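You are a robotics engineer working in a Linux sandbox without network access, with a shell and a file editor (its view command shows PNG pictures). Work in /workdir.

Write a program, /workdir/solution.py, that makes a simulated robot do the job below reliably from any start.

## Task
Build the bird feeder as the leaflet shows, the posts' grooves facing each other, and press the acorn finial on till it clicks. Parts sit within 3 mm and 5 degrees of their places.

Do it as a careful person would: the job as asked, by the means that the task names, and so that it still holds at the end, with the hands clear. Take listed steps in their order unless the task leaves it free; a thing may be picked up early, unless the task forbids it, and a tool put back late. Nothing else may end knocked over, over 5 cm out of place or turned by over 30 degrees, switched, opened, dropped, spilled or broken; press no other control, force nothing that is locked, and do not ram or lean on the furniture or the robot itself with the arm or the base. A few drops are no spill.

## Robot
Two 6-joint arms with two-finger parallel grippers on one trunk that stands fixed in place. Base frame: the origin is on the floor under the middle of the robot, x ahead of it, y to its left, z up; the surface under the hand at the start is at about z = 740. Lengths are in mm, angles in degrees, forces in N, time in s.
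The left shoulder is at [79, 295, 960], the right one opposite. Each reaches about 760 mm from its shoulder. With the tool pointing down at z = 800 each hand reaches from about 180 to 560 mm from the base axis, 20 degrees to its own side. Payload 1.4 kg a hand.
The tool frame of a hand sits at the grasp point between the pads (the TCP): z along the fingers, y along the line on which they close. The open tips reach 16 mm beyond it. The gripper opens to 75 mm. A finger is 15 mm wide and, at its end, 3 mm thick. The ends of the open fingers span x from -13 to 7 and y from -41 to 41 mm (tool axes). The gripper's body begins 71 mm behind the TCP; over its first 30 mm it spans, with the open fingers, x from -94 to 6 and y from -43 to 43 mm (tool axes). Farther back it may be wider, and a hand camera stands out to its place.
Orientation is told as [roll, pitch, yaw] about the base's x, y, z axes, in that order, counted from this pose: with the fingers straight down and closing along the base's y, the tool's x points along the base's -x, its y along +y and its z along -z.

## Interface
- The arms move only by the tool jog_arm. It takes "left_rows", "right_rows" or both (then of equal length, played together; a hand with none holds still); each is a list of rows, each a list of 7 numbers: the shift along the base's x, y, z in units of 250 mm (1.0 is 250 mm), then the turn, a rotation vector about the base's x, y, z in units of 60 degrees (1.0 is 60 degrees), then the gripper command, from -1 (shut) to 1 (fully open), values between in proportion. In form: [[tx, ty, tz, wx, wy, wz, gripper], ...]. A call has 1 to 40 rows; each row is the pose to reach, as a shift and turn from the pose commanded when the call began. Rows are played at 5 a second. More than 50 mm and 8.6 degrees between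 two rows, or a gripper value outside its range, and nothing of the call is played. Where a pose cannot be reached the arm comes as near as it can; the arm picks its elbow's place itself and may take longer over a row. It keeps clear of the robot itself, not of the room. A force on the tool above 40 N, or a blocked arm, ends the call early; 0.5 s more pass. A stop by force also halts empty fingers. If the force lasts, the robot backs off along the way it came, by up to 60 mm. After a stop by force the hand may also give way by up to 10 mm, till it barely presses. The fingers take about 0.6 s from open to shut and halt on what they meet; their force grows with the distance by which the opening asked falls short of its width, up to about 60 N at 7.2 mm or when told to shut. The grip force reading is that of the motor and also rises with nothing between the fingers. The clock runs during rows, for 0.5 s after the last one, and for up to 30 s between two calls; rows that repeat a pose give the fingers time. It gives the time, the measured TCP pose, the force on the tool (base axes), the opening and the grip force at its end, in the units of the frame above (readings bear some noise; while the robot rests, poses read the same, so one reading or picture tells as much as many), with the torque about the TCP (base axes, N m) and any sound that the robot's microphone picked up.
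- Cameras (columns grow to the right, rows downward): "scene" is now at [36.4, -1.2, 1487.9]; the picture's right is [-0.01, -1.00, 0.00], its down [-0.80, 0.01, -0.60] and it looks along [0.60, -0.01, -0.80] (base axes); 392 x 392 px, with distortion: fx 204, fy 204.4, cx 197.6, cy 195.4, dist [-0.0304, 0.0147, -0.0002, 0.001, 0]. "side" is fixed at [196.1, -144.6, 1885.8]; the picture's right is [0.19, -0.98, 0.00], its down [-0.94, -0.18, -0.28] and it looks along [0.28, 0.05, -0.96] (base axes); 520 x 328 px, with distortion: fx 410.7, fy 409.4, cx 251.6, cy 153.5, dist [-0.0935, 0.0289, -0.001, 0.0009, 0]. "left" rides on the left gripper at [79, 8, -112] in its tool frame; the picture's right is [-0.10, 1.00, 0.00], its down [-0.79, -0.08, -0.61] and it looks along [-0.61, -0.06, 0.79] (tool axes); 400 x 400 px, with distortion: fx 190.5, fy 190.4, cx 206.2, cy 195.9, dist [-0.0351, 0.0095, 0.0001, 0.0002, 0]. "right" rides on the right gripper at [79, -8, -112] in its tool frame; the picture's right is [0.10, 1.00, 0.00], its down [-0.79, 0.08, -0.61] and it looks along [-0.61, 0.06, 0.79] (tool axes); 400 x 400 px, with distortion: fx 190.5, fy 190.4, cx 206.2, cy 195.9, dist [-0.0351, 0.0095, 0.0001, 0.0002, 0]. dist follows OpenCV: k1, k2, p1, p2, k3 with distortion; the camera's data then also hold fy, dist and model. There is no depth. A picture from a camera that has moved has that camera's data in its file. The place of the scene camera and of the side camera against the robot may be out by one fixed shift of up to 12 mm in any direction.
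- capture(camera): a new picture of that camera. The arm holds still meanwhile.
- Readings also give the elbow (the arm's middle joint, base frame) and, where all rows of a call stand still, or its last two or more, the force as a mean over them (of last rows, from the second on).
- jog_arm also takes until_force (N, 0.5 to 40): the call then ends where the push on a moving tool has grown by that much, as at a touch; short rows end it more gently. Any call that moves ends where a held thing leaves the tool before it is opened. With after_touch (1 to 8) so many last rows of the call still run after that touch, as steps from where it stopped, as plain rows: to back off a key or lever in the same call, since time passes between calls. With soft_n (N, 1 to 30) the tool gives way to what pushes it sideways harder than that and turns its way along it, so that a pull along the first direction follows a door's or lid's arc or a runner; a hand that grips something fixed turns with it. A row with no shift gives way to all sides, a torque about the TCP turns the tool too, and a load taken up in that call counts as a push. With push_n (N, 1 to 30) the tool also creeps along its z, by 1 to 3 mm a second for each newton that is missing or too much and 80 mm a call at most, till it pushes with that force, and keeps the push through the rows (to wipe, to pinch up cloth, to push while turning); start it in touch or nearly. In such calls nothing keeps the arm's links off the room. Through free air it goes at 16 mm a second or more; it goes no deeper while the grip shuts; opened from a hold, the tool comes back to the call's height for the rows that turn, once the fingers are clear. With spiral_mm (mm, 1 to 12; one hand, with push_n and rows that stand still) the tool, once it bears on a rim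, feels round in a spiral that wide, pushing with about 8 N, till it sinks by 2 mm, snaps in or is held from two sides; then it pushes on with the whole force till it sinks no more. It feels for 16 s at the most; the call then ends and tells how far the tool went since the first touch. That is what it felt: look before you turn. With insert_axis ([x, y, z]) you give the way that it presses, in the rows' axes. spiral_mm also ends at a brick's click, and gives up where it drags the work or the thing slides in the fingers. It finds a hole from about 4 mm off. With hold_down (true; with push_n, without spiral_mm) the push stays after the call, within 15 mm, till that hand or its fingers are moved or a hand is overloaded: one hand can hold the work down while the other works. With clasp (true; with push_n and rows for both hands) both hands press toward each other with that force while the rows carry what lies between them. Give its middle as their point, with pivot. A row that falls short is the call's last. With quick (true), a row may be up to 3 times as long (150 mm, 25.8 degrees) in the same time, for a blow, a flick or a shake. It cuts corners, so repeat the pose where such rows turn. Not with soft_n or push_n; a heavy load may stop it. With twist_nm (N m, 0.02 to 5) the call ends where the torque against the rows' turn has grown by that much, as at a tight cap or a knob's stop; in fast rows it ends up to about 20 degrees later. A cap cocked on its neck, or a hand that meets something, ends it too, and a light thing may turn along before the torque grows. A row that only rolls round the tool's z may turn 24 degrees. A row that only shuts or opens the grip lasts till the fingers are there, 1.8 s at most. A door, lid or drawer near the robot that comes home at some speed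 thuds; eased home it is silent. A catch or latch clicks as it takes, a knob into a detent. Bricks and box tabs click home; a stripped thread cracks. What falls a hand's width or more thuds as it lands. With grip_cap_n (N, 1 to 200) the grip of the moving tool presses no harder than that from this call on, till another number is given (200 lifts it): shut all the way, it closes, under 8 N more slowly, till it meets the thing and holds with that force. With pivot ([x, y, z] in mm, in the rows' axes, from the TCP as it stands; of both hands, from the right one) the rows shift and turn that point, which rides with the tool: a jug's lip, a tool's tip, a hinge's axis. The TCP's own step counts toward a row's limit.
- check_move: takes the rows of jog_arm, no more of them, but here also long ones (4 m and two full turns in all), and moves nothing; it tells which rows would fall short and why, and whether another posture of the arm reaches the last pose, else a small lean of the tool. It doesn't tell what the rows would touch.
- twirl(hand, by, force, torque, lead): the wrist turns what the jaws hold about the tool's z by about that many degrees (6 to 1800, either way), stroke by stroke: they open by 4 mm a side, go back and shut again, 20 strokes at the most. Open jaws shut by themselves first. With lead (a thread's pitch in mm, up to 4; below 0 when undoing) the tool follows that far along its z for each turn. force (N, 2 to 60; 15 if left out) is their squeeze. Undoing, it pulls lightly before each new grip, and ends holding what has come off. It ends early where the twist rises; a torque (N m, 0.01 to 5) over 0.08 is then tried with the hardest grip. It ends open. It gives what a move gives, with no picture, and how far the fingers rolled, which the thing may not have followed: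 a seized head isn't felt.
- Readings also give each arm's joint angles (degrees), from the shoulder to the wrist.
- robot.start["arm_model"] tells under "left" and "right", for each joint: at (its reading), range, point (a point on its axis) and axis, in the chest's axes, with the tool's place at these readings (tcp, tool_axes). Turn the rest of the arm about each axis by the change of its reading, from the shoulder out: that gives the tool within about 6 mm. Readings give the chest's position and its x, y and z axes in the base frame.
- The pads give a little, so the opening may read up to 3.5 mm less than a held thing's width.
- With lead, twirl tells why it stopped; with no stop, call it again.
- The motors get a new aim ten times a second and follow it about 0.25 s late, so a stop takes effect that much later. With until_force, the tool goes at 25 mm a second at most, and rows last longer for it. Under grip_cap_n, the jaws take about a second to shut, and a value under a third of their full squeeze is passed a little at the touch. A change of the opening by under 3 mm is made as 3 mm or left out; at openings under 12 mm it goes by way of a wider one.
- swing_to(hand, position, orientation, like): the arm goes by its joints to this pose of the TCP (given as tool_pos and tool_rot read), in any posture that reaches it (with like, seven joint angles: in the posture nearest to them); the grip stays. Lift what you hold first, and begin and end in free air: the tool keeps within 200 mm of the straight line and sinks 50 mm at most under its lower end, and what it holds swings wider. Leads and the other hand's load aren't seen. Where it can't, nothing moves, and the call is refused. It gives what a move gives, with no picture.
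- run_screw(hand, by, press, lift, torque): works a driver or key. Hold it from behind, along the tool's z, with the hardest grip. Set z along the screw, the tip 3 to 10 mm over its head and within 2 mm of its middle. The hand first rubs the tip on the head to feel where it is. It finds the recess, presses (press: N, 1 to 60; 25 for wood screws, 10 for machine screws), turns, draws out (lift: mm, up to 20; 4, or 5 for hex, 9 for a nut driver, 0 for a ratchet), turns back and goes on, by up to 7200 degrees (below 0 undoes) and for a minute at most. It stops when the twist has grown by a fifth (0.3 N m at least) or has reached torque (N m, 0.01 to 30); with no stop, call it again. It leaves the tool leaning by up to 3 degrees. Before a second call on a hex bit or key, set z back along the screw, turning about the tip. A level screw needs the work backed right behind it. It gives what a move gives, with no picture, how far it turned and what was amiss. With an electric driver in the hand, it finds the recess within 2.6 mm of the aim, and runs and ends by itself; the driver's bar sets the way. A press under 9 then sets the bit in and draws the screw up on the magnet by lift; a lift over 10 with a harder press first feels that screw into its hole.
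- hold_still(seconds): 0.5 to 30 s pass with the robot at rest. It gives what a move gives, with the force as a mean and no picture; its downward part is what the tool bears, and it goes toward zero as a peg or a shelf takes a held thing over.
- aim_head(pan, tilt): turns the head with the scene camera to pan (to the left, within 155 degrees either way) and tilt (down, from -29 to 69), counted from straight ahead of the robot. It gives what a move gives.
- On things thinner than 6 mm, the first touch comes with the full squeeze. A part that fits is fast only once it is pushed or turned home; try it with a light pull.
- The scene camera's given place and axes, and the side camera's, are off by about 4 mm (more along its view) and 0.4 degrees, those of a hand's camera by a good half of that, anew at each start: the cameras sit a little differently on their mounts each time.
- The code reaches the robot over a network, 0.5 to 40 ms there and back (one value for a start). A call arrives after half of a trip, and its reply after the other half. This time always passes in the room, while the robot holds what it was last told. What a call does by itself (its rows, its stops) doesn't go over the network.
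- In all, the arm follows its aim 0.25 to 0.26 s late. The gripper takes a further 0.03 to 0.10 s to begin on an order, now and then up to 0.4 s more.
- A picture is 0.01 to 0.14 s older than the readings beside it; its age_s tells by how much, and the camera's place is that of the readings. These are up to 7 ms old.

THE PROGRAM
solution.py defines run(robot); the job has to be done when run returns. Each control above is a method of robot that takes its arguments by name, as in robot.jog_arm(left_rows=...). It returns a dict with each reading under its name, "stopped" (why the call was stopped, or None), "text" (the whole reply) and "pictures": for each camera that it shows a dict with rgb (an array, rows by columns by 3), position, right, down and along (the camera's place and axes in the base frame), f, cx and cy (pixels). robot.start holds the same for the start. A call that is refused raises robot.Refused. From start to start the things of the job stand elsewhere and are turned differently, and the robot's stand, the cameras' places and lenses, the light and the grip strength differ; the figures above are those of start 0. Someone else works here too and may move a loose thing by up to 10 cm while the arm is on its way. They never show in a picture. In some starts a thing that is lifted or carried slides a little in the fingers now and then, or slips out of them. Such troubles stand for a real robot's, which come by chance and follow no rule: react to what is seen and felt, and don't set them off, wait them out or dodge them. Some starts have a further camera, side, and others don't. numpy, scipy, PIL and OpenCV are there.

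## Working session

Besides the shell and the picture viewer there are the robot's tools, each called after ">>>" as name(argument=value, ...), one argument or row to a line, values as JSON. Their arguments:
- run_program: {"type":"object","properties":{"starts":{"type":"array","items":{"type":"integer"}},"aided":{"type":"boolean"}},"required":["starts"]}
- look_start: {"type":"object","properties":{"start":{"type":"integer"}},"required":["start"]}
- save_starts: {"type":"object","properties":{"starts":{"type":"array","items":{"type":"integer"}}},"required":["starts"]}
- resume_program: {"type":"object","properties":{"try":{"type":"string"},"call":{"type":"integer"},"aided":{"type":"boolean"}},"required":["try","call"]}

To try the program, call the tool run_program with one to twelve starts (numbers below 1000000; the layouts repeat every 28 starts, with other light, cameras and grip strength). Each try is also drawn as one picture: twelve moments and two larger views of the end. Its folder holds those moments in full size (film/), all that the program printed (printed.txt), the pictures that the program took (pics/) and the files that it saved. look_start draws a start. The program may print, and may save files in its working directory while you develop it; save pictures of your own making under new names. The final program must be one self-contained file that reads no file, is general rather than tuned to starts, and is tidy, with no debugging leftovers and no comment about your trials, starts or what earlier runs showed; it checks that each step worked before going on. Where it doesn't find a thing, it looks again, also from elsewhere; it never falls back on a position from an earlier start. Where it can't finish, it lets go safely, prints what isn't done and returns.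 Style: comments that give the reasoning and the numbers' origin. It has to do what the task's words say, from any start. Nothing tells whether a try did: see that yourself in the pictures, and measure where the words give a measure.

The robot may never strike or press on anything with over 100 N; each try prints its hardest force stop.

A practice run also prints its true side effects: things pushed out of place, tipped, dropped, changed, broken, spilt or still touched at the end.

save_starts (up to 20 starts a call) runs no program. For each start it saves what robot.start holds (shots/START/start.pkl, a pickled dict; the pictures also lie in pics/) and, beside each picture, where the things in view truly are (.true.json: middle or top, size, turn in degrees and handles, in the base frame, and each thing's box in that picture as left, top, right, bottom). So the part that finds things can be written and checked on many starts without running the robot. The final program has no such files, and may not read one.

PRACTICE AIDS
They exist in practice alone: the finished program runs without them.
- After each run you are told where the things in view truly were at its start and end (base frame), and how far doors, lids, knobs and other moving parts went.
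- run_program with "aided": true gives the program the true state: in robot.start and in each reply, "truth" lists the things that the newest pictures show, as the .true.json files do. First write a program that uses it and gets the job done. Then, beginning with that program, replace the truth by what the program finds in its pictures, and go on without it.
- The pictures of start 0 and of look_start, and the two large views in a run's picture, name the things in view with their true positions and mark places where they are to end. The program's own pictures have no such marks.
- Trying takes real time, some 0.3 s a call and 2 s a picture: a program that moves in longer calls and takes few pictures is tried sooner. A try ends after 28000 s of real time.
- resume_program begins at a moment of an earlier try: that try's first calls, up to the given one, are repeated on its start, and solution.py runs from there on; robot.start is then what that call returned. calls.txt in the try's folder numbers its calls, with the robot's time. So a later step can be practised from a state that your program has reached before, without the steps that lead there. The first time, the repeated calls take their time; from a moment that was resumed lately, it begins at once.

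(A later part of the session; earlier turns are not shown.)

View /workdir/v/a.png

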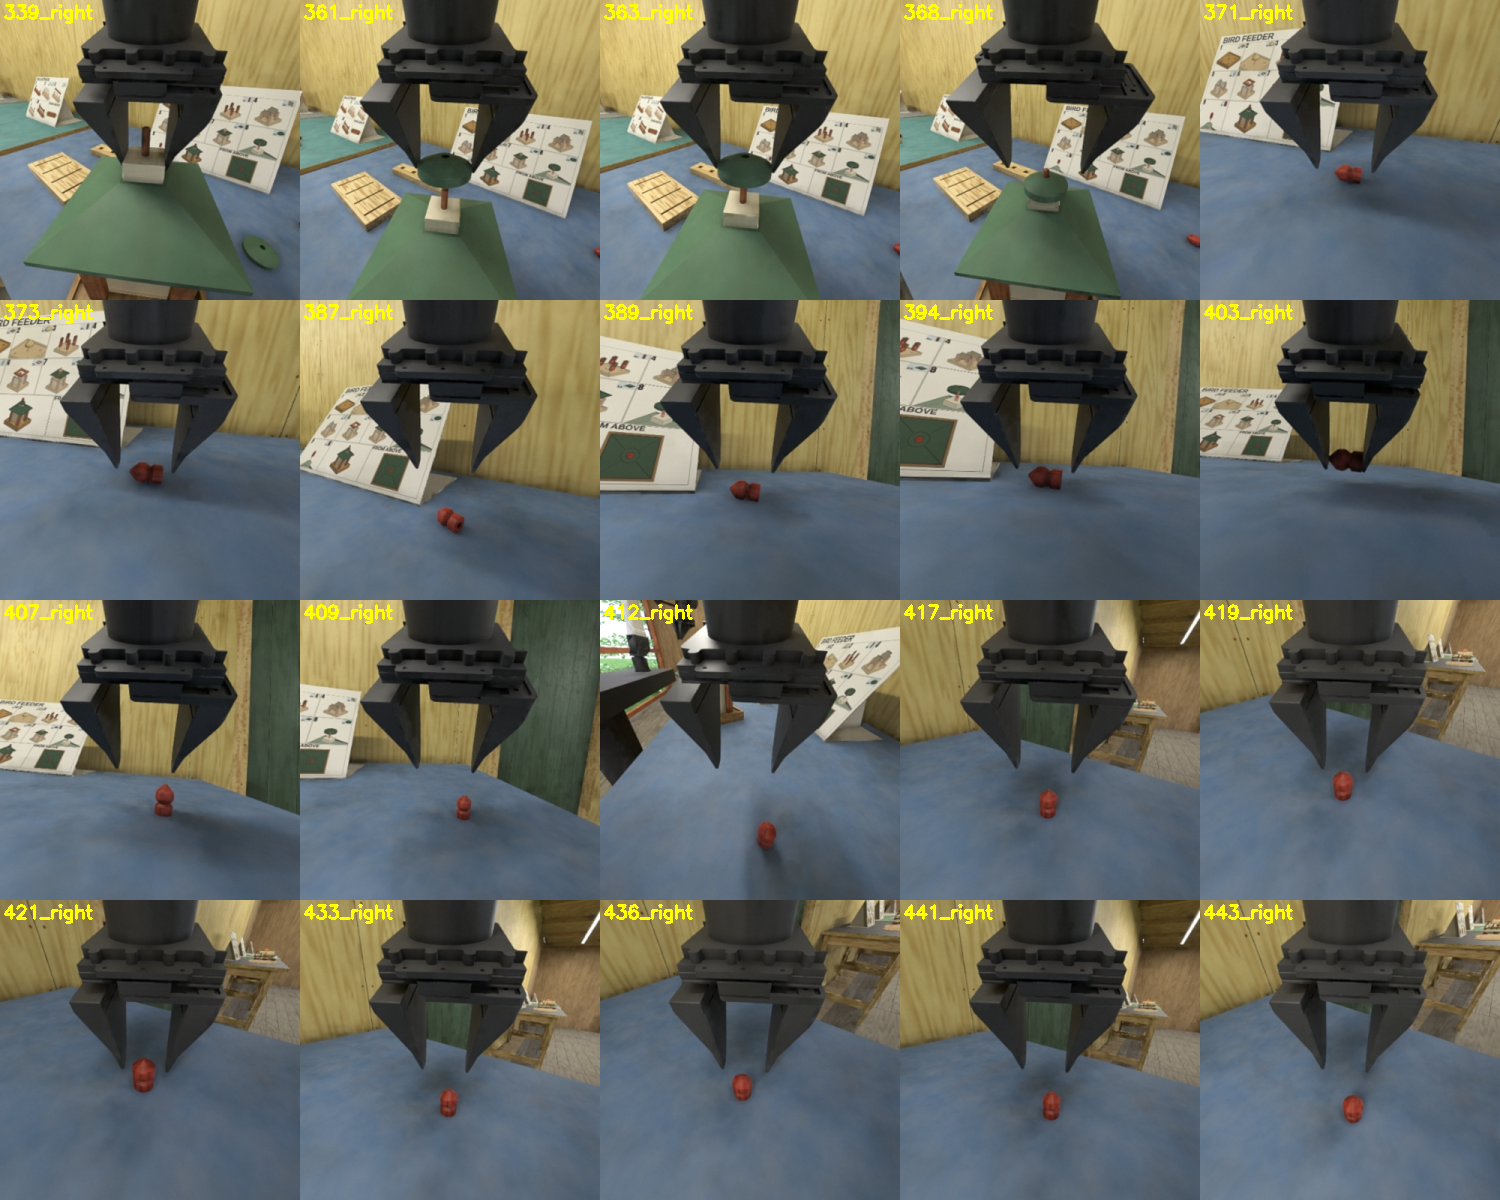

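```bash
cd /workdir && cp solution.py /tmp/clean_051.py && cat src/60_scene.py
```

```text
# ---------------------------------------------------------------------------
# The scene: all things, and how pictures find and follow them.
# ---------------------------------------------------------------------------

ON_TABLE = np.array([1.0, 1.0, 0.0, 0.0, 0.0, 1.0])
# How far from flat a part may rest that fell onto something: the base's rim lifts one side by 8 mm.
PROPPED = np.array([0.0, 0.0, 5.0, 8.0, 8.0, 0.0])
# Symmetry about z in degrees (0: round).
SYMMETRY = {"base": 90, "frame": 90, "roof": 90, "post": 360, "wall": 180, "pane": 180,
            "cone": 0, "cupola": 0, "acorn": 0, "post rack": 180, "panel rack": 360}
# How far a part can shift and lean in a hole or slot, about its foot.
PLAY = {"post": (0.3, 0.3, 0.1, 0.5, 0.5, 0.8), "wall": (0.8, 0.4, 0.1, 1.5, 0.2, 0.5),
        "pane": (0.8, 0.4, 0.1, 1.5, 0.2, 0.5), "cone": (0.4, 0.4, 0.2, 0.3, 0.3, 0.0),
        "frame": (0.5, 0.5, 0.2, 0.2, 0.2, 0.5), "roof": (0.6, 0.6, 0.3, 0.3, 0.3, 0.8),
        "cupola": (0.4, 0.4, 0.3, 0.6, 0.6, 0.0), "acorn": (0.3, 0.3, 0.5, 1.0, 1.0, 0.0)}
# The middle of the part of a hand's picture that the fingers leave free, in the tool's axes.
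SIGHT_LINE = np.array([-0.26, 0.0, 0.966])
LYING_ACORN = shift(z=11.5) @ turn("y", -88) @ shift(z=-18)
LYING = {"acorn": LYING_ACORN, "post": shift(z=12) @ turn("y", -90) @ shift(z=-TENON - POST_BODY / 2)}


def attitudes(kind, support=None):
    """The ways in which a thing may rest on the table, or on a support."""
    if support and kind in ("cone", "cupola"):
        # Tipped about its edge by something as high as the base's peg.
        tipped = shift(-26) @ turn("y", -22) @ shift(26)
        return [np.eye(4)] + [turn("z", yaw) @ tipped for yaw in range(0, 360, 45)]
    if kind == "leaflet":
        return [turn("z", yaw) for yaw in range(-40, 41, 10)]
    if kind in LYING:
        return [turn("z", yaw) @ LYING[kind] for yaw in range(0, 360, 20 if kind == "acorn" else 10)]
    return [turn("z", -yaw) for yaw in range(0, SYMMETRY[kind] or 1, 10)]


class View:
    """A picture with the camera that took it. It is good until that camera moves."""

    def __init__(self, picture, camera):
        self.picture, self.camera = picture, camera
        self.seen = {}


class Scene:
    def __init__(self, robot):
        self.robot, self.filter, self.rng = robot, Filter(), np.random.default_rng(0)
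        self.left, self.right = self.arms = Arm(self, "left", 1), Arm(self, "right", -1)
        self.head = Node(self.filter, None, np.eye(4), np.zeros(6))
        self.head_reported, self.balances = None, {}
        kinds = ["leaflet", "base", "panel rack", "post rack", "roof", "frame", "cupola", "cone", "acorn"]
        self.loose = [Thing(self.filter, kind) for kind in kinds]
        (self.leaflet, self.base, self.panel_rack, self.post_rack,
         self.roof, self.frame, self.cupola, self.cone, self.acorn) = self.loose
        self.posts = [Thing(self.filter, "post") for _ in RACK_SLOTS]
        self.panels = [Thing(self.filter, kind) for kind in PANELS]
        self.post_holes = [Seat(self.post_rack, shift(x, 0, 10), TENON) for x in RACK_SLOTS]
        slots = [Seat(self.panel_rack, shift(x, 0, 8) @ turn("z", 90), 20.0) for x in RACK_SLOTS]
        for part, seat in zip(self.posts + self.panels, self.post_holes + slots):
            part.seat = seat
            part.put(seat.parent, seat.local, PLAY[part.kind])
        self.things = self.loose + self.posts + self.panels
        self.table_top, self.clicked, self.least_gap = None, False, ROOMY

    def take(self, reply):
        self.clicked |= any(sound in str(reply.get("heard")) for sound in ("snap", "click"))
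        for arm in self.arms:
            arm.note(read_pose(reply, arm.name))
            arm.gap = reply[arm.name + "_finger_gap"]

    def note_table(self, view):
        """Outline the table's top, from its blue in a picture by the head."""
        blue = cv2.erode((view.picture.match("table") > 0.5).astype(np.uint8), np.ones((3, 3), np.uint8))
        patches = cv2.findContours(blue, cv2.RETR_EXTERNAL, cv2.CHAIN_APPROX_SIMPLE)[0]
        largest = max(map(cv2.contourArea, patches), default=0)
        if largest < 0.02 * blue.size:
            raise Trouble("the table is not to be seen")
        pixels = np.vstack([patch for patch in patches if cv2.contourArea(patch) > 0.15 * largest])
        eye, rays = view.camera.pose[:3, 3], view.picture.rays(pixels) @ view.camera.pose[:3, :3].T
        self.table_top = cv2.convexHull((eye + rays * (TABLE - eye[2]) / rays[:, 2:])[:, :2].astype(np.float32))

    def inland(self, points):
        """How far these points all are from the table's edge; under 0 if one is beyond it."""
        return min(cv2.pointPolygonTest(self.table_top, (float(x), float(y)), True) for x, y, *_ in points)

    def riders(self, thing):
        return [other for other in self.things if other.rides_on(thing)]

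    def buried(self, thing, pose):
        """Whether a thing at this pose would have its middle inside a base, frame or rack."""
        middle = carry(pose, thing.shape.centre)[None]
        return any(other.shape.heights(carry(inverse(other.pose), middle)).max(2).min() < 0
                   for other in self.loose if other.found and other.kind in TOPS and other is not thing)

    def obstacles(self, arm=None, without=(), extra=()):
        """All that this arm has to keep clear of; without an arm, all but the arms."""
        members, balls = self.arms[arm is self.left].body() if arm else ([], [])
        members += [(thing.shape, thing.pose) for thing in self.things
                    if thing.found and thing not in without and not (arm and thing is arm.load)]
        return Cluster([*members, *extra], balls)

    def blockers(self, camera, without, absent=None):
        """What may hide something from a camera: shapes, each with a swell in mm, and balls."""
        bodies = [(thing.shape, thing.pose, 0.3) for thing in self.things if thing.found and thing not in without]
        balls = []
        for arm in self.arms:
            members, links = arm.body()
            if arm is absent:
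                continue
            if camera is arm.camera:
                bodies += [(shape, pose, 1.5) for shape, pose in members if shape is not HAND_CAMERA]
            else:
                bodies += [(shape, pose, 3.0) for shape, pose in members]
                balls += list(links)
        return bodies, balls

    def look(self, arm=None):
        """A new picture from a hand, or from the head."""
        name = arm.name if arm else "scene"
        picture = Picture(self.robot.capture(camera=name)["pictures"][name], self.balances.get(name))
        self.balances[name] = picture.balance
        if arm:
            return View(picture, arm.camera)
        if self.head_reported is None or np.abs(difference(picture.reported, self.head_reported)).max() > 0.5:
            # The task's figures: a fixed shift of up to 12 mm, and about 4 mm and 0.4 degrees on top.
            self.head.put(None, picture.reported, [8.0, 8.0, 9.0, 0.5, 0.5, 0.5])
        self.head_reported = picture.reported
        return View(picture, self.head)

    def sight(self, view, thing, slack=None, frame=None, riders=()):
        """Fit a thing's edges. Slack widens the doubt along a frame's axes."""
        pivot = shift(*thing.middle)
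        slopes = thing.slopes_against(view.camera, pivot)
        spread = self.filter.spread(slopes)
        if slack is not None:
            root = np.linalg.solve(twists(pivot), twists(pivot if frame is None else frame)) * slack
            spread = spread + root @ root.T
        group = [thing, *riders]
        members = [(member.shape, member.pose) for member in group]
        sighting = Sighting(view.picture, view.camera.pose, members, *self.blockers(view.camera, group),
                            pivot[:3, 3], spread, self.rng)
        sighting.slopes = slopes
        return sighting

    def believe(self, view, thing, sighting):
        self.filter.learn(sighting.slopes, sighting.information, sighting.evidence)
        view.seen[thing], thing.missed = sighting, 0
        if thing.kind == "post" and not thing.fitted and view.camera is not self.head:
            self.note_grooves(view, thing)

    def size_in(self, view, thing):
        """Radius in px of a thing that is at least partly in the picture, else 0."""
        local = carry(inverse(view.camera.pose) @ thing.pose, thing.shape.corners)
        share = (view.picture.contains(view.picture.project(local)) & (local[:, 2] > 20)).mean()
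        return math.sqrt(share) * thing.shape.radius * view.picture.focal[0] / np.linalg.norm(local.mean(0))

    def study(self, view, but=()):
        """Learn from the things that are where they should be, the large ones first, as they fix the camera."""
        sizes = {thing: self.size_in(view, thing) for thing in self.things
                 if thing.found and thing not in (self.leaflet, *but, *view.seen)}
        for thing in sorted(sizes, key=lambda thing: -sizes[thing] / (1 + 2 * (thing.parent is not None))):
            if sizes[thing] > 9:
                sighting = self.sight(view, thing)
                if sighting.good:
                    self.believe(view, thing, sighting)
                elif sighting.expected > 150 and sighting.edge_share < 0.35 and sighting.colour_share < 0.5:
                    thing.missed += 1
        if self.panel_rack in view.seen and all(panel.parent is self.panel_rack for panel in self.panels):
            self.note_tints(view)

    def taken(self, view, without):
        """The pixels that belong to other things and to the arms."""
        taken, to_camera = np.zeros(view.picture.size[::-1], np.float32), inverse(view.camera.pose)
        bodies, balls = self.blockers(view.camera, without)
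        hulls = [carry(pose, hull) for shape, pose, _ in bodies if shape.colour != "glass" for hull in shape.hulls]
        hulls += [ball[:3] + np.vstack([square(ball[3], -ball[3]), square(ball[3], ball[3])]) for ball in balls]
        for hull in hulls:
            local = carry(to_camera, hull)
            if local[:, 2].min() > 20:
                cv2.fillConvexPoly(taken, cv2.convexHull(view.picture.project(local).round().astype(np.int32)), 1)
        return taken

    def find(self, view, thing, ways=None, centre=None, reach=None, support=None):
        """Search a picture for a thing on the table or on a support, everywhere or within reach of a centre."""
        riders = self.riders(thing)
        level, ground = (TABLE + TOPS[support.kind], support.shape.colour) if support else (TABLE, "table")
        members = [(member.shape, inverse(thing.pose) @ member.pose) for member in (thing, *riders)]
        pitch = 70 if view.camera is self.head else 45
        if centre is None:
            places = itertools.product(range(170, 1050, pitch), range(-700, 701, pitch), [level])
        else:
            steps = pitch * np.arange(-(reach // pitch) - 1, reach // pitch + 2)
            places = [(centre[0] + x, centre[1] + y, level) for x in steps for y in steps
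                      if math.hypot(x, y) < reach + pitch * 0.6]
        places = [place for place in places if self.inland([place]) > -pitch]
        taken = self.taken(view, (thing, *riders, support))
        search = Search(view.picture, view.camera.pose, members, pitch, ground, taken)
        ranked = [(score, pose) for score, pose in search.ranked(places, ways or attitudes(thing.kind, support))
                  if self.inland([pose[:3, 3]]) > 0 and not self.buried(thing, pose)]
        slack = ON_TABLE * (6, 6, 0, 0, 0, 8) * (2 if view.camera is self.head else 1) + PROPPED * bool(support)
        tried, best = [], (0.3, None, None)
        for score, pose in ranked:
            if score < max(0.2, 0.7 * ranked[0][0]) or len(tried) == 6:
                break
            if any(np.linalg.norm(difference(pose, other) / (15, 15, 15, 25, 25, 25)) < 1 for other in tried):
                continue
            tried.append(pose)
            was = thing.parent, thing.local
            thing.parent, thing.local = None, pose
            sighting = self.sight(view, thing, slack, riders=riders)
            thing.parent, thing.local = was
            merit = score * (0.3 + sighting.edge_share) * (0.3 + sighting.colour_share)
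            if merit > best[0] and sighting.edge_share > 0.45:
                best = merit, pose, sighting
        _, pose, sighting = best
        if sighting is None:
            return False
        thing.put(None, pose, slack + (0, 0, 0.1, 0.05, 0.05, 0), shift(*carry(pose, thing.shape.centre)))
        self.believe(view, thing, sighting)
        if support:
            thing.hang_on(support)
        if view.camera is self.head:
            thing.loosen(ON_TABLE * (2, 2, 0, 0, 0, 60 / thing.shape.radius), shift(*thing.middle))
        for member in (thing, *riders):
            member.found, view.seen[member] = True, sighting
        return True

    def sample(self, view, thing, image, points):
        """An image's values at points of a thing; nan where they are hidden."""
        points, eye = carry(thing.pose, points), view.camera.pose
        bodies, balls = self.blockers(view.camera, [thing])
        local = carry(inverse(eye), points)
        pixels = view.picture.project(local)
        shown = (unhidden(eye[:3, 3], points, bodies + [(thing.shape, thing.pose, -0.35)], balls)
                 & view.picture.contains(pixels) & (local[:, 2] > 20))
        return np.where(shown, Picture.read(image, pixels[None])[0], np.nan)

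    def note_grooves(self, view, post):
        """Add to the evidence for a groove in the post's +x, +y, -x and -y faces.

        A groove is darker than its flanks by 0.5 or more in log light, wood grain by 0.2 at most.
        """
        top = TENON + POST_BODY
        shade = np.log(view.picture.light.mean(2) + 0.004)
        to_camera = inverse(view.camera.pose) @ post.pose
        for k, middle in itertools.product(range(4), (np.linspace((12, 0, 30), (12, 0, top - 5), 10),
                                                      np.linspace((8.5, 0, top), (11, 0, top), 3))):
            lines = [carry(turn("z", 90 * k), middle + (0, y, 0)) for y in (-7.3, -1, 1, 7.3)]
            left, near, far, right = (self.sample(view, post, shade, line) for line in lines)
            dark = np.minimum(left, right) - np.minimum(near, far)
            one, other = (view.picture.project(carry(to_camera, line)) for line in lines[::3])
            along = one[-1] - one[0]
            width = np.abs((other - one) @ (along[1], -along[0])) / np.linalg.norm(along) * 5.2 / 14.6
            post.grooves[k] += np.nansum((np.clip(dark, 0, 0.7) - 0.35) * np.clip(width - 1.2, 0, 2))
        pairs = post.grooves + np.roll(post.grooves, -1)
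        k = int(pairs.argmax())
        if k:
            post.rename_axes(turn("z", 90 * k))
            post.grooves = np.roll(post.grooves, -k)

    def note_tints(self, view):
        """Tell the walls from the panes, which take 0.15 or more of log red out of what lies behind them."""
        for panel in self.panels:
            eye = carry(inverse(panel.pose), view.camera.pose[:3, 3])
            if abs(eye[1]) > 0.15 * np.linalg.norm(eye):
                points = [(x, math.copysign(2, eye[1]), z) for x in (-28, 0, 28) for z in (45, 65, 85)]
                red = self.sample(view, panel, view.picture.chroma[..., 0], points)
                panel.tints += list(red[np.isfinite(red)])
        self.panels.sort(key=lambda panel: -np.median(panel.tints or 0.04))
        for panel, kind in zip(self.panels, PANELS):
            panel.kind = kind

    def confirm(self, view, thing, slack, frame=None, scales=(1.0,)):
        """Is the thing, with what stands on it, within slack of its place? None if the picture does not tell."""
        riders = self.riders(thing)
        best, loose, doubtful = self.sight(view, thing, riders=riders), None, False
        for scale in scales:
            if best.length > 40 and best.edged(0.85):
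                break
            wide = self.sight(view, thing, scale * slack, frame, riders=riders)
            doubtful |= wide.good
            # A wider search always finds somewhat more, so it has to do clearly better.
            better = wide.score > 1.12 * best.score + 6 and wide.edged(best.edge_share - 0.05)
            # A panel's few straight edges are easily matched by others behind it: the farther off, the more must show.
            least = 0.55 + (thing.kind in PANELS) * min(wide.surprise, 15) / 75
            if wide.good and wide.edged(least) and (better or not best.edged(0.55)):
                best, loose = wide, scale * slack
        # Deep shade may spoil the colours, but so many edges do not lie right by chance.
        if not (best.good or best.length > 40 and best.edged(0.75)):
            # Right edges alone tell neither way, nor do right colours where the riders' shade dims the edges.
            doubtful |= best.edge_share > 0.8 or bool(riders) and best.colour_share > 0.85
            return None if doubtful or best.expected < 70 else False
        if loose is not None:
            thing.loosen(loose, frame)
        if loose is not None or not riders:
            self.believe(view, thing, best)
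        return True

    def vantage(self, arm, point, distance, probes, unlike=(), hidden=(), margin=35.0):
        """Readings at which a hand's camera sees the probe points, from a direction unlike those given."""
        choices = []
        for azimuth, tilt, far in itertools.product(range(-180, 180, 20), range(-15, 80, 15), (1.0, 1.25, 1.6, 2.1)):
            pose = turn("z", azimuth) @ turn("y", -tilt) @ TOOL_DOWN
            pose[:3, 3] = point - pose[:3, :3] @ (arm.mount[:3, 3] + far * distance * SIGHT_LINE)
            read = arm.solve(pose, 6)
            if read is not None:
                way = pose[:3, :3] @ SIGHT_LINE
                cost = (np.abs(read - arm.read).max() / 150 + 1.5 * (far - 1) + abs(tilt - 30) / 100
                        + sum(3 * (way @ other) ** 2 for other in unlike))
                choices.append((cost, len(choices), read, pose))
        moving, obstacles = arm.laden(), self.obstacles(arm)
        bodies, balls = self.blockers(arm.camera, hidden, arm)
        best = math.inf, None
        for cost, _, read, pose in sorted(choices):
            if cost > best[0]:
                break
            cost += 4 * (1 - unhidden(carry(pose, arm.mount[:3, 3]), probes, bodies, balls).mean())
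            if cost < best[0] and arm.clearance(read, moving, obstacles, margin) >= margin:
                best = cost, read
        return best[1]
```

```bash
cd /workdir && cat src/70_plan.py
```

```text
# ---------------------------------------------------------------------------
# Planning: which hand takes a part how, and by way of which places.
# ---------------------------------------------------------------------------

FINGER_ROOM = 18.0   # the open fingers are this much wider than the part
BACK_OFF = 45.0      # along the fingers, before a grip and after it
HOVER = 24.0         # over the mouth of a seat: clear of the posts' pins, with 10 mm to spare
ROOMY = 5.0          # least clearance of the hand's body: twice what the hand may miss its aim by
TIGHT = 2.0          # the same, where there is no other way


class Grip:
    """The tool's pose in a part's frame. The pads bear on a point that lies depth mm past the TCP."""

    def __init__(self, pose, depth, width, cost, true):
        self.pose, self.point, self.width, self.cost = pose, np.array([0.0, 0.0, depth]), width, cost
        self.opening = min(width + FINGER_ROOM, FULL_OPENING)
        self.true = true    # the part lies so truly between the pads that it can be led into a seat
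        self.low = False    # the fingertips all but touch what the part stands on

    def as_held(self, part):
        grip = copy.copy(self)
        grip.pose = inverse(part.local)
        return grip


def grip_at(point, azimuth, tilt, depth, width, cost=0.0, true=True):
    pose = shift(*point) @ turn("z", azimuth) @ turn("y", -tilt) @ TOOL_DOWN @ shift(z=-depth)
    return Grip(pose, depth, width, cost, true)


def low_grip(aside, floor, azimuth, tilt, width, along=0.0):
    """A grip with the fingertips (4 mm past the point, 7 to the side) 2.5 mm over a floor.

    A leaning finger bears with the corner of its tip only, so that corner is brought to the part's middle.
    """
    cosine, sine = math.cos(tilt * RAD), abs(math.sin(tilt * RAD))
    point = carry(turn("z", azimuth), (along + 5 * sine ** 2, aside, floor + 2.5 + 4 * cosine + 7 * sine))
    grip = grip_at(point, azimuth, tilt, 12, width, abs(along) / 50)
    grip.low = True
    return grip


def lying_acorn_grip(azimuth, tilt):
    """Square across its head the acorn is held truly; askew or end to end, well enough to be laid elsewhere."""
    corners = carry(turn("z", -azimuth) @ LYING_ACORN, SHAPES["acorn"].corners)
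    near, far = corners[:, 1].min(), corners[:, 1].max()
    touched = [corners[np.abs(corners[:, 1] - side) < 0.9, 0].mean() for side in (near, far)]
    # Leaning fingers end just past the point, so the point moves toward the farther contact.
    along = np.mean(touched) + np.ptp(touched) / 2 * math.sin(tilt * RAD)
    x, y, _ = carry(turn("z", azimuth), (along, (near + far) / 2, 0))
    across = azimuth % 180 == 0
    grip = grip_at((x, y, 12), azimuth, tilt, 9.5, far - near, 0.5 * (not across) + (azimuth % 90 > 0), across)
    grip.pose, grip.low = inverse(LYING_ACORN) @ grip.pose, True
    return grip


@functools.lru_cache(maxsize=None)
def grips_for(kind, lying):
    """All ways to hold a part at which the hand stays clear of the rest of it."""
    square_on, all_round, tilts = range(0, 360, 90), range(0, 360, 20), range(-20, 76, 5)
    if kind == "post":
        grips = [grip_at((0, 0, z), a, t, depth, 24, cost) for a in square_on for t in tilts
                 for z, depth, cost in ((94, 4, 0.0), (106, 7, 0.8))]
        grips += [grip_at((0, 0, 80), a, t, 7, 24, 1.0) for a in square_on for t in range(50, 111, 10)]
    elif kind in PANELS:
        grips = [grip_at((x * math.cos(a * RAD), 0, PANEL_HIGH - 12), a, t, 5, 4, abs(x) / 40)
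                 for a in (0, 180) for t in tilts for x in (0, -18, 18)]
    elif kind == "frame":
        grips = [low_grip(y, 0, a, t, 25) for a in square_on for y in (50.5, -50.5) for t in tilts]
    elif kind == "base":
        grips = [low_grip(y, FLOOR, a, t, 8, x)
                 for a in square_on for y in (86, -86) for t in tilts for x in (0, -35, -68)]
    elif kind == "roof":
        grips = [grip_at((0, 0, 58), a, t, depth, 38, (depth - 6) / 10)
                 for a in square_on for t in tilts for depth in (6, 9)]
        # By its pin the roof can be fetched from 20 to 70 mm farther off, but it hangs askew there.
        grips += [grip_at((0, 0, 82), a, t, 10, 8, 2.0, False) for a in range(0, 360, 10) for t in (65, 70, 75, 80)]
    elif kind == "acorn":
        grips = [lying_acorn_grip(a, t) for a in range(0, 360, 15) for t in range(-35, 56, 5)] if lying else [
            grip_at((0, 0, 21), a, t, 6, 24) for a in range(0, 360, 15) for t in range(-10, 61, 5)]
    else:
        width = 2 * SHAPES[kind].corners[:, 0].max()
        grips = [low_grip(0, 0, a, t, width) for a in all_round for t in range(-10, 51, 10)]
    part = Cluster([(SHAPES[kind], np.eye(4))])
    return [grip for grip in grips if part.gap(bare_hand(round(grip.width + 4)), grip.pose, 2.0) > 0.9]


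class Seat:
    """A place for a part. It goes in from above by depth mm; guides are the posts whose tops lead it."""

    def __init__(self, parent, local, depth, guides=(), cost=0.0):
        self.parent, self.local, self.depth, self.guides, self.cost = parent, local, depth, guides, cost

    def turns(self, step):
        return [Seat(self.parent, self.local @ turn("z", yaw), self.depth, self.guides, self.cost)
                for yaw in range(0, 360, step)]

    @property
    def pose(self):
        pose = self.local if self.parent is None else self.parent.pose @ self.local
        if not self.guides:
            return pose
        tops = carry(inverse(pose), [carry(post.pose, (0, 0, TENON + POST_BODY)) for post in self.guides])[:, :2]
        meant = (tops / SOCKET).round() * SOCKET
        angle = (meant[:, 0] * tops[:, 1] - meant[:, 1] * tops[:, 0]).sum() / (meant ** 2).sum() / RAD
        return pose @ shift(*(tops - meant).mean(0)) @ turn("z", angle)


class Planner:
    """Cheapest series of carries that brings a part from its present seat to one of the goals."""

    def __init__(self, scene, part, shunned=(), to_come=()):
        self.scene, self.part, self.shunned = scene, part, shunned
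        self.riders = [(rider.shape, inverse(part.pose) @ rider.pose) for rider in scene.riders(part)]
        self.obstacles = scene.obstacles(without=[part, *scene.riders(part)], extra=to_come)
        self.reaches, self.rooms = {}, {}
        self.held = [(arm, arm.grip.as_held(part)) for arm in scene.arms if arm.load is part]
        self.origin = None if self.held else Seat(None, part.pose, part.seat.depth if part.seat else 0.0)

    def reach(self, arm, grip, seat):
        """Cost of the postures at one end of a carry, with their readings; None if any is out of reach."""
        key = arm, grip, seat
        if key not in self.reaches:
            pose = seat.pose @ grip.pose
            self.reaches[key], reads = None, []
            for way in (pose, shift(z=seat.depth + HOVER) @ pose, pose @ shift(z=-BACK_OFF)):
                reads.append(arm.solve(way, 2.5))
                if reads[-1] is None:
                    return None
            room = min(joint_room(read) for read in reads)
            lean = angle_between(pose[:3, 2], -UP)
            self.reaches[key] = 12 / (room + 3) + (lean / 60) ** 2 + (reads[0][4] / 70) ** 2, reads
        return self.reaches[key]

    def room(self, arm, grip, seat):
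        """Cost of the clearance there; inf if the hand would touch something."""
        key = arm, grip, seat
        if key not in self.rooms:
            self.rooms[key] = self.room_among(self.obstacles, arm, grip, seat)
            if self.riders and self.rooms[key] < math.inf:
                riders = Cluster([(shape, seat.pose @ local) for shape, local in self.riders])
                self.rooms[key] = max(self.rooms[key], self.room_among(riders, arm, grip, seat))
        return self.rooms[key]

    def room_among(self, obstacles, arm, grip, seat):
        hand, body, reach = bare_hand(round(grip.opening)), bare_hand(None), self.reach(arm, grip, seat)
        if not reach or arm.clearance(reach[1][0], hand, obstacles, 2.0) < 1.6:
            return math.inf
        there, above, back = reach[1]
        gap = min(arm.clearance(read, body, obstacles, 20.0) for read in (there, above, back, (there + back) / 2))
        gap = min(gap, arm.clearance(back, hand, obstacles, 8.0) * 2.5)
        return math.inf if gap < self.scene.least_gap else 10 / gap - 0.5

    def carry(self, origin, seats):
        """The best single carry from origin (None: the part is in a hand), as (cost, arm, grip, seat)."""
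        choices = []
        lying = bool(origin and origin.pose[2, 2] < 0.7)
        arms = [arm for arm in self.scene.arms if arm.load in (None, self.part)]
        for arm, grip in itertools.product(arms, grips_for(self.part.kind, lying)) if origin else self.held:
            start = self.reach(arm, grip, origin) if origin else (0.0,)
            for seat in seats if start else ():
                end = (grip.true or not seat.depth) and self.reach(arm, grip, seat)
                if end:
                    cost = start[0] + end[0] + grip.cost + seat.cost + 1.5 * self.shunned.count((arm, grip))
                    choices.append((cost, arm, grip, seat))
        best = math.inf, None, None, None
        for cost, arm, grip, seat in sorted(choices, key=lambda choice: choice[0]):
            if cost > best[0]:
                break
            cost += self.room(arm, grip, origin) if origin else 0.0
            if cost < best[0]:
                cost += self.room(arm, grip, seat)
                if cost < best[0]:
                    best = cost, arm, grip, seat
        return best

    def journey(self, goals, stops=(), penalty=4.0):
        """Cost and list of carries, with up to two stops on the way; each stop costs the penalty."""
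        origin = self.origin
        direct = self.carry(origin, goals)
        best = direct[0], [direct]
        if best[0] < penalty + 2:
            return best
        firsts = [leg for leg in (self.carry(origin, [stop]) for stop in stops) if leg[1]]
        for first in sorted(firsts, key=lambda leg: leg[0]):
            if first[0] + penalty + 1 < best[0]:
                last = self.carry(first[3], goals)
                if first[0] + penalty + last[0] < best[0]:
                    best = first[0] + penalty + last[0], [first, last]
        if best[0] == math.inf:
            lasts = [(stop, leg) for stop, leg in ((stop, self.carry(stop, goals)) for stop in stops) if leg[1]]
            for first, (stop, last) in itertools.product(firsts, lasts):
                if first[0] + last[0] + 2 * penalty < best[0]:
                    middle = self.carry(first[3], [stop])
                    if first[0] + middle[0] + last[0] + 2 * penalty < best[0]:
                        best = first[0] + middle[0] + last[0] + 2 * penalty, [first, middle, last]
        return best
```

```bash
cd /workdir && ./build.sh dbg.py prog.py && cat sm.sh lg.sh && cat src/80_fitting.py
```

```text
#!/bin/bash
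# sm.sh RUNPREFIX : one line per part
for r in /workdir/runs/$1*; do echo "== $r"; grep -E "PICK|ENTER|LOWER|SEATED|TROUBLE|Trouble|Error|SECOND|RELOC|RECOV|TINTS|DRAG|PRESS|!!|CHECKP" $r/log.txt | awk '{c=$1; $1=""; $2=""; 
 if ($3=="PICK") printf "\n%s %s %s%s", c, $4, substr($5,1,1), $7; else if ($3=="ENTER") printf " %s", ($5=="True"?"+":"-"); else if ($3=="LOWER") printf " %s", ($5=="True"?"home":"NOTHOME"); else if ($3=="SECOND") printf " 2nd"; else if ($3=="CHECKPOINT") printf " ck%s", c; else if ($3=="SEATED") {s=$0; sub(/ F .*/,"",s); sub(/ *SEATED rel/,"",s); gsub(/ +/," ",s); printf "%s", s} else printf "\n    %s%s", c, substr($0,1,200)}'; echo; done
#!/bin/bash
d=/workdir/runs/$1; [ -d $d ] || d=$(ls -d /workdir/runs/$1* | head -1)
awk -v a=$2 -v b=$3 '$1>=a && $1<=b' $d/log.txt | sed -E 's/ +/ /g; s/\[ /[/g; s/ F \[[^]]*\]//; s/ err \[.*//' | cut -c1-${4:-170}


# ---------------------------------------------------------------------------
# Leading a held part into its seat.
#
# The joints stick and slip, so a part lands 1 to 3 mm from its aim, and the
# seats leave it 0.5 to 1.5 mm. But the wrist is soft (some 0.15 N per mm),
# so it is safe to aim a few mm through a wall and let that guide the part;
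# and the readings tell to 0.5 mm whether it has sunk in. The forces stay
# under 1 N sideways, as about 2 N would slide the base.
# ---------------------------------------------------------------------------

SUNK = 3.0   # mm under the mouth: more than a part that stands on the rim can seem to be


class Fitting:
    def __init__(self, arm, seat):
        self.arm, self.part, self.seat = arm, arm.load, seat

    def tool(self, height, aside=(0, 0), lean=(0, 0), corner=(0, 0), yaw=0.0):
        """The hand's pose with a corner of the part's foot so high over the mouth, leaning about that corner."""
        leaning = nudge(np.array([0, 0, 0, -lean[1], lean[0], yaw]), (*corner, 0))
        return self.seat.pose @ shift(*aside, self.seat.depth + height) @ leaning @ inverse(self.part.local)

    def height(self, corner=(0, 0)):
        return carry(inverse(self.seat.pose) @ self.part.pose, (*corner, 0))[2] - self.seat.depth

    def stroke(self, legs, corner=(0, 0)):
        """Legs are (pose, force in the seat's axes, rows). Tells whether the corner ended in the seat."""
        axes = self.seat.pose[:3, :3]
        if not self.arm.stroke([(pose, axes @ force, rows) for pose, force, rows in legs],
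                               carry(self.part.local, (*corner, 0))):
            raise Jammed(f"the {self.part.kind} met something")
        return self.height(corner) < -SUNK

    def ease(self, pose):
        """How well the arm can take this pose: the higher the better, under 0 not at all."""
        arm = self.arm
        read = arm.solve(pose)
        if read is None:
            return -1.0
        gap = arm.clearance(read, bare_hand(None), arm.scene.obstacles(arm), 25.0)
        return min(joint_room(read), gap - 4, 15.0)

    def choose(self, poses):
        """A corner whose poses the arm takes with ease; by chance, so that a retry differs."""
        ways = np.array(CORNERS)
        eases = np.array([min(map(self.ease, poses(way))) for way in ways])
        return ways[(eases * self.arm.scene.rng.uniform(0.6, 1, len(ways))).argmax()]

    def touch(self, pose_at, corner):
        """Set a corner down from straight above, till the readings show it at the mouth."""
        self.arm.settle(pose_at(5), carry(self.part.local, (*corner, 0)), (2.0, 2.0, 4.0))
        for depth in (2.0, 3.0, 5.0):
            self.stroke([(pose_at(-depth), NO_FORCE, 3)], corner)
            if self.height(corner) < 0.3:
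                break

    def peck(self, aside):
        """Straight down onto a pin, whose chamfer centres the part."""
        sunk = self.stroke([(self.tool(6, aside), NO_FORCE, 4), (self.tool(-7, aside), NO_FORCE, 5),
                            (self.tool(-7, aside), -0.5 * UP, 1)])
        # A part that lands on the pin's top skids aside by some mm. Drawn back across the pin, it drops on.
        for push in (0.5, 0.5, 1.2):
            foot = carry(inverse(self.seat.pose), self.part.pose[:3, 3])[:2]
            sunk = sunk or self.stroke([(self.tool(-7, aside - foot), -push * UP, 5)])
        return sunk

    def corner_first(self, aside, half, lean):
        """Dip one corner of a square plug well inside the hole, slide it into the hole's corner, and stand it up."""
        def pose(way, height, outward, angle=lean):
            return self.tool(height, aside + way * outward, way * angle, way * half)

        way = self.choose(lambda way: [pose(way, 5, -3.5), pose(way, -3.5, 2.5)])
        self.touch(lambda height: pose(way, height, -3.5), way * half)
        push = np.array([*(0.45 * way), -0.5])
        self.stroke([(pose(way, -3, -3.5), -0.5 * UP, 1), (pose(way, -3.5, 2), push, 5),
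                     (pose(way, -5, 1.5, 0), push, 6), (pose(way, -8, 1, 0), -0.7 * UP, 3)], way * half)
        return self.height(-way * half) < -SUNK

    def between_posts(self, aside):
        """Lead a panel into both grooves from the side.

        A post leans by up to 6 mm at the lightest touch, so it cannot guide a corner from above. But
        one that an edge holds aside falls upright as soon as that edge is swept past its groove.
        """
        def pose(way, height, outward, across=0.0, lean=12):
            return self.tool(height, aside + way * (outward, across), (way[0] * lean, 0), way * (PANEL_HALF, 0))

        way = self.choose(lambda way: [pose(way, 6, -6.5), pose(way, -11, 7.5, 0, 0)])
        corner = way * (PANEL_HALF, 0)
        # The panel is 4.3 mm longer at each end than the gap; this lean keeps its other end over the pin.
        self.arm.settle(pose(way, 6, -6.5), carry(self.part.local, (*corner, 0)), (1.7, 2.5, 4.0))
        if not any(self.stroke([(pose(way, -depth, -6.5), NO_FORCE, 4)], corner) for depth in (5, 6, 8)):
            return False
        sweep = [(pose(way, -8, -2, across), NO_FORCE, rows) for across, rows in ((0, 3), (3.5, 3), (-3.5, 6), (0, 3))]
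        # Pushing that post aside makes room for the other end.
        stand_up = [(pose(way, -9, 7.5, 0, 10), NO_FORCE, 4), (pose(way, -11, 7.5, 0, 0), NO_FORCE, 6)]
        if not self.stroke(sweep + stand_up, -corner):
            return False
        self.sweep(12, way * (1, 3.5))
        return True

    def sweep(self, depth, aside):
        """Wag a panel's foot across the grooves, so that both its edges drop into them."""
        along, across = aside
        self.stroke([(self.tool(-depth, (along, y)), NO_FORCE, rows)
                     for y, rows in ((0, 4), (across, 3), (-across, 6), (across / 2, 5), (0, 2))])

    def enter(self, aside):
        """One try at getting the part's foot into the seat, aimed so many mm aside."""
        if self.part.kind == "post":
            return self.corner_first(aside, 7, 7)
        if self.part.kind == "roof":
            return self.corner_first(aside, 37, 2.5)
        return self.between_posts(aside) if self.part.kind in PANELS else self.peck(aside)

    def lower(self):
        """Down to the bottom of the seat with a light push, and a wiggle if it binds. Tells whether it got there."""
        home = self.tool(-self.seat.depth)
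        if self.part.kind in PANELS:
            # On top of a post it would turn in the fingers under a long push; a short one only makes the hand swerve.
            probe = self.tool(-min(36, self.seat.depth))
            self.stroke([(probe, NO_FORCE, 5)])
            if np.linalg.norm(self.arm.miss(probe, self.part.local[:3, 3])[:3]) > 10:
                return False
        for attempt, way in enumerate(CORNERS):
            rows = int((self.height() + self.seat.depth) / 7) + 2
            self.stroke([(home, NO_FORCE, rows), (home, -1.5 * UP, 2)])
            short = self.height() + self.seat.depth
            # A panel that keeps stopping a little short has slid in the fingers; the look after letting go will tell.
            if short < (5 + attempt if self.part.kind in PANELS else 1.8):
                return True
            if self.part.kind in PANELS:
                # An edge that has missed its groove wedges 9 mm or more over the floor.
                self.stroke([(self.tool(-20), NO_FORCE, 12)])
                self.sweep(14, np.multiply(way, (1, 5)))
            else:
                self.stroke([(self.tool(-self.seat.depth, way), -3 * UP, 3), (home, -3 * UP, 2)])
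        return self.height() + self.seat.depth < 4

    def lift(self):
        """Straight back out of the seat, as far over its mouth as the arm reaches."""
        heights = [height for height in (HOVER, 16, 10) if self.arm.solve(self.tool(height), -1) is not None]
        self.arm.line(self.tool(max(heights, default=5)), 8)
```

>>> run_program(
  starts=[201,197,194],
  aided=false,
)

```text
start 201: the program ran to its end; ended at 813 s after 405 calls; force stops 0; side effects: none; picture: runs/052_start201/film.png
truly, at the start (base frame, mm): feeder base middle [409.0, -7.0, 758.0], turned -152.0 degrees; seed cone middle [509.0, -185.0, 758.0], turned 19.0 degrees; grooved post middle [634.0, 346.0, 813.0], turned -87.0 degrees; grooved post middle [638.0, 286.0, 813.0], turned -87.0 degrees; grooved post middle [641.0, 226.0, 813.0], turned -87.0 degrees; grooved post middle [645.0, 166.0, 813.0], turned -87.0 degrees; port wall middle [466.0, 406.0, 797.0], turned -4.0 degrees; window pane middle [457.0, 286.0, 797.0], turned -4.0 degrees; port wall middle [461.0, 346.0, 797.0], turned -4.0 degrees; window pane middle [453.0, 226.0, 797.0], turned -4.0 degrees; top frame middle [347.0, -341.0, 746.0], turned 179.0 degrees; feeder roof middle [562.0, -425.0, 787.0], turned -88.0 degrees; round cupola roof middle [604.0, -55.0, 749.0], turned -92.0 degrees; acorn finial middle [566.0, -273.0, 752.0], turned 94.0 degrees; panel rack middle [459.0, 316.0, 754.0], turned -94.0 degrees
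truly, at the end (base frame, mm): feeder base middle [409.0, -7.0, 758.0], turned -152.0 degrees; seed cone middle [409.0, -7.0, 782.0], turned 33.0 degrees; grooved post middle [341.0, 14.0, 811.0], turned -61.0 degrees; grooved post middle [430.0, 61.0, 811.0], turned -152.0 degrees; grooved post middle [389.0, -75.0, 811.0], turned 28.0 degrees; grooved post middle [477.0, -27.0, 811.0], turned 118.0 degrees; port wall middle [385.0, 37.0, 813.0], turned 28.0 degrees; window pane middle [366.0, -31.0, 813.0], turned -62.0 degrees; port wall middle [432.0, -51.0, 813.0], turned 28.0 degrees; window pane middle [454.0, 17.0, 813.0], turned -62.0 degrees; top frame middle [409.0, -7.0, 870.0], turned -152.0 degrees; feeder roof middle [409.0, -7.0, 915.0], turned -62.0 degrees; round cupola roof middle [409.0, -7.0, 943.0], turned -94.0 degrees; acorn finial middle [409.0, -7.0, 970.0], turned -154.0 degrees; panel rack middle [459.0, 316.0, 754.0], turned -94.0 degrees
274 the frame is not where it was
328 the cupola is not where it was
353 the right arm cannot reach
363 the acorn is not where it was
The feeder is built, and the acorn has clicked.
calls 405 pics 110 sim 813 real 789 cpu 66

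start 197: the program ran to its end; ended at 897 s after 388 calls; force stops 0; side effects: none; picture: runs/052_start197/film.png
truly, at the start (base frame, mm): feeder base middle [420.0, -60.0, 758.0], turned -1.0 degrees; seed cone middle [570.0, 86.0, 758.0], turned -31.0 degrees; grooved post middle [475.0, 438.0, 813.0], turned -76.0 degrees; grooved post middle [490.0, 380.0, 813.0], turned -76.0 degrees; grooved post middle [504.0, 322.0, 813.0], turned -76.0 degrees; grooved post middle [519.0, 264.0, 813.0], turned -76.0 degrees; port wall middle [356.0, 350.0, 797.0], turned -4.0 degrees; window pane middle [348.0, 230.0, 797.0], turned -4.0 degrees; port wall middle [352.0, 290.0, 797.0], turned -4.0 degrees; window pane middle [343.0, 170.0, 797.0], turned -4.0 degrees; top frame middle [400.0, -289.0, 746.0], turned 5.0 degrees; feeder roof middle [678.0, -262.0, 787.0], turned 72.0 degrees; round cupola roof middle [613.0, -87.0, 749.0], turned 11.0 degrees; acorn finial middle [620.0, 3.0, 752.0], turned -60.0 degrees; panel rack middle [350.0, 260.0, 754.0], turned -94.0 degrees; post rack middle [497.0, 351.0, 753.0], turned -76.0 degrees
truly, at the end (base frame, mm): feeder base middle [420.0, -60.0, 758.0], turned -1.0 degrees; seed cone middle [420.0, -60.0, 782.0], turned -55.0 degrees; grooved post middle [371.0, -9.0, 811.0], turned -92.0 degrees; grooved post middle [369.0, -109.0, 811.0], turned -1.0 degrees; grooved post middle [471.0, -11.0, 811.0], turned 179.0 degrees; grooved post middle [470.0, -112.0, 811.0], turned 89.0 degrees; port wall middle [470.0, -61.0, 813.0], turned -91.0 degrees; window pane middle [422.0, -10.0, 813.0], turned -1.0 degrees; port wall middle [370.0, -59.0, 813.0], turned -91.0 degrees; window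 pane middle [420.0, -110.0, 813.0], turned -1.0 degrees; top frame middle [420.0, -60.0, 870.0], turned -1.0 degrees; feeder roof middle [421.0, -59.0, 915.0], turned 89.0 degrees; round cupola roof middle [421.0, -59.0, 943.0], turned -4.0 degrees; acorn finial middle [533.0, -91.0, 752.0], turned 28.0 degrees; panel rack middle [350.0, 260.0, 754.0], turned -94.0 degrees; post rack middle [497.0, 351.0, 753.0], turned -76.0 degrees
190 the pane is not where it was
251 the frame is not where it was
292 the base is not where it was
375 the acorn is not where it was
387 no hand can bring the acorn to its place
387 no hand can bring the acorn to its place
387 no hand can bring the acorn to its place
387 no hand can bring the acorn to its place
387 no hand can bring the acorn to its place
387 no hand can bring the acorn to its place
387 no hand can bring the acorn to its place
387 no hand can bring the acorn to its place
Giving up, as no hand can bring the acorn to its place. Not done: acorn, the acorn's click
calls 388 pics 110 sim 897 real 1008 cpu 239

start 194: the program ran to its end; ended at 763 s after 354 calls; force stops 0; side effects: none; picture: runs/052_start194/film.png
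truly, at the start (base frame, mm): feeder base middle [453.0, -42.0, 758.0], turned -162.0 degrees; seed cone middle [538.0, -215.0, 758.0], turned -102.0 degrees; grooved post middle [496.0, 293.0, 813.0], turned -110.0 degrees; grooved post middle [476.0, 237.0, 813.0], turned -110.0 degrees; grooved post middle [455.0, 180.0, 813.0], turned -110.0 degrees; grooved post middle [434.0, 124.0, 813.0], turned -110.0 degrees; port wall middle [289.0, 311.0, 797.0], turned 6.0 degrees; window pane middle [302.0, 192.0, 797.0], turned 6.0 degrees; port wall middle [295.0, 252.0, 797.0], turned 6.0 degrees; window pane middle [308.0, 132.0, 797.0], turned 6.0 degrees; top frame middle [286.0, -404.0, 746.0], turned -173.0 degrees; feeder roof middle [499.0, -405.0, 787.0], turned 125.0 degrees; round cupola roof middle [258.0, -255.0, 749.0], turned 160.0 degrees; acorn finial middle [471.0, -205.0, 752.0], turned -39.0 degrees; panel rack middle [298.0, 222.0, 754.0], turned -84.0 degrees; post rack middle [465.0, 209.0, 753.0], turned -110.0 degrees
truly, at the end (base frame, mm): feeder base middle [453.0, -42.0, 758.0], turned -162.0 degrees; seed cone middle [453.0, -42.0, 782.0], turned -78.0 degrees; grooved post middle [390.0, -10.0, 811.0], turned -72.0 degrees; grooved post middle [486.0, 21.0, 811.0], turned -162.0 degrees; grooved post middle [421.0, -105.0, 811.0], turned 20.0 degrees; grooved post middle [516.0, -75.0, 811.0], turned 108.0 degrees; port wall middle [405.0, -57.0, 813.0], turned -73.0 degrees; window pane middle [439.0, 5.0, 813.0], turned 18.0 degrees; port wall middle [501.0, -27.0, 813.0], turned -72.0 degrees; window pane middle [469.0, -89.0, 813.0], turned 18.0 degrees; top frame middle [454.0, -42.0, 870.0], turned 18.0 degrees; feeder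 roof middle [455.0, -43.0, 915.0], turned -162.0 degrees; round cupola roof middle [455.0, -42.0, 943.0], turned -167.0 degrees; acorn finial middle [455.0, -43.0, 970.0], turned -127.0 degrees; panel rack middle [298.0, 222.0, 754.0], turned -84.0 degrees
159 the left arm is held up
The feeder is built, and the acorn has clicked.
calls 354 pics 93 sim 763 real 777 cpu 66
```

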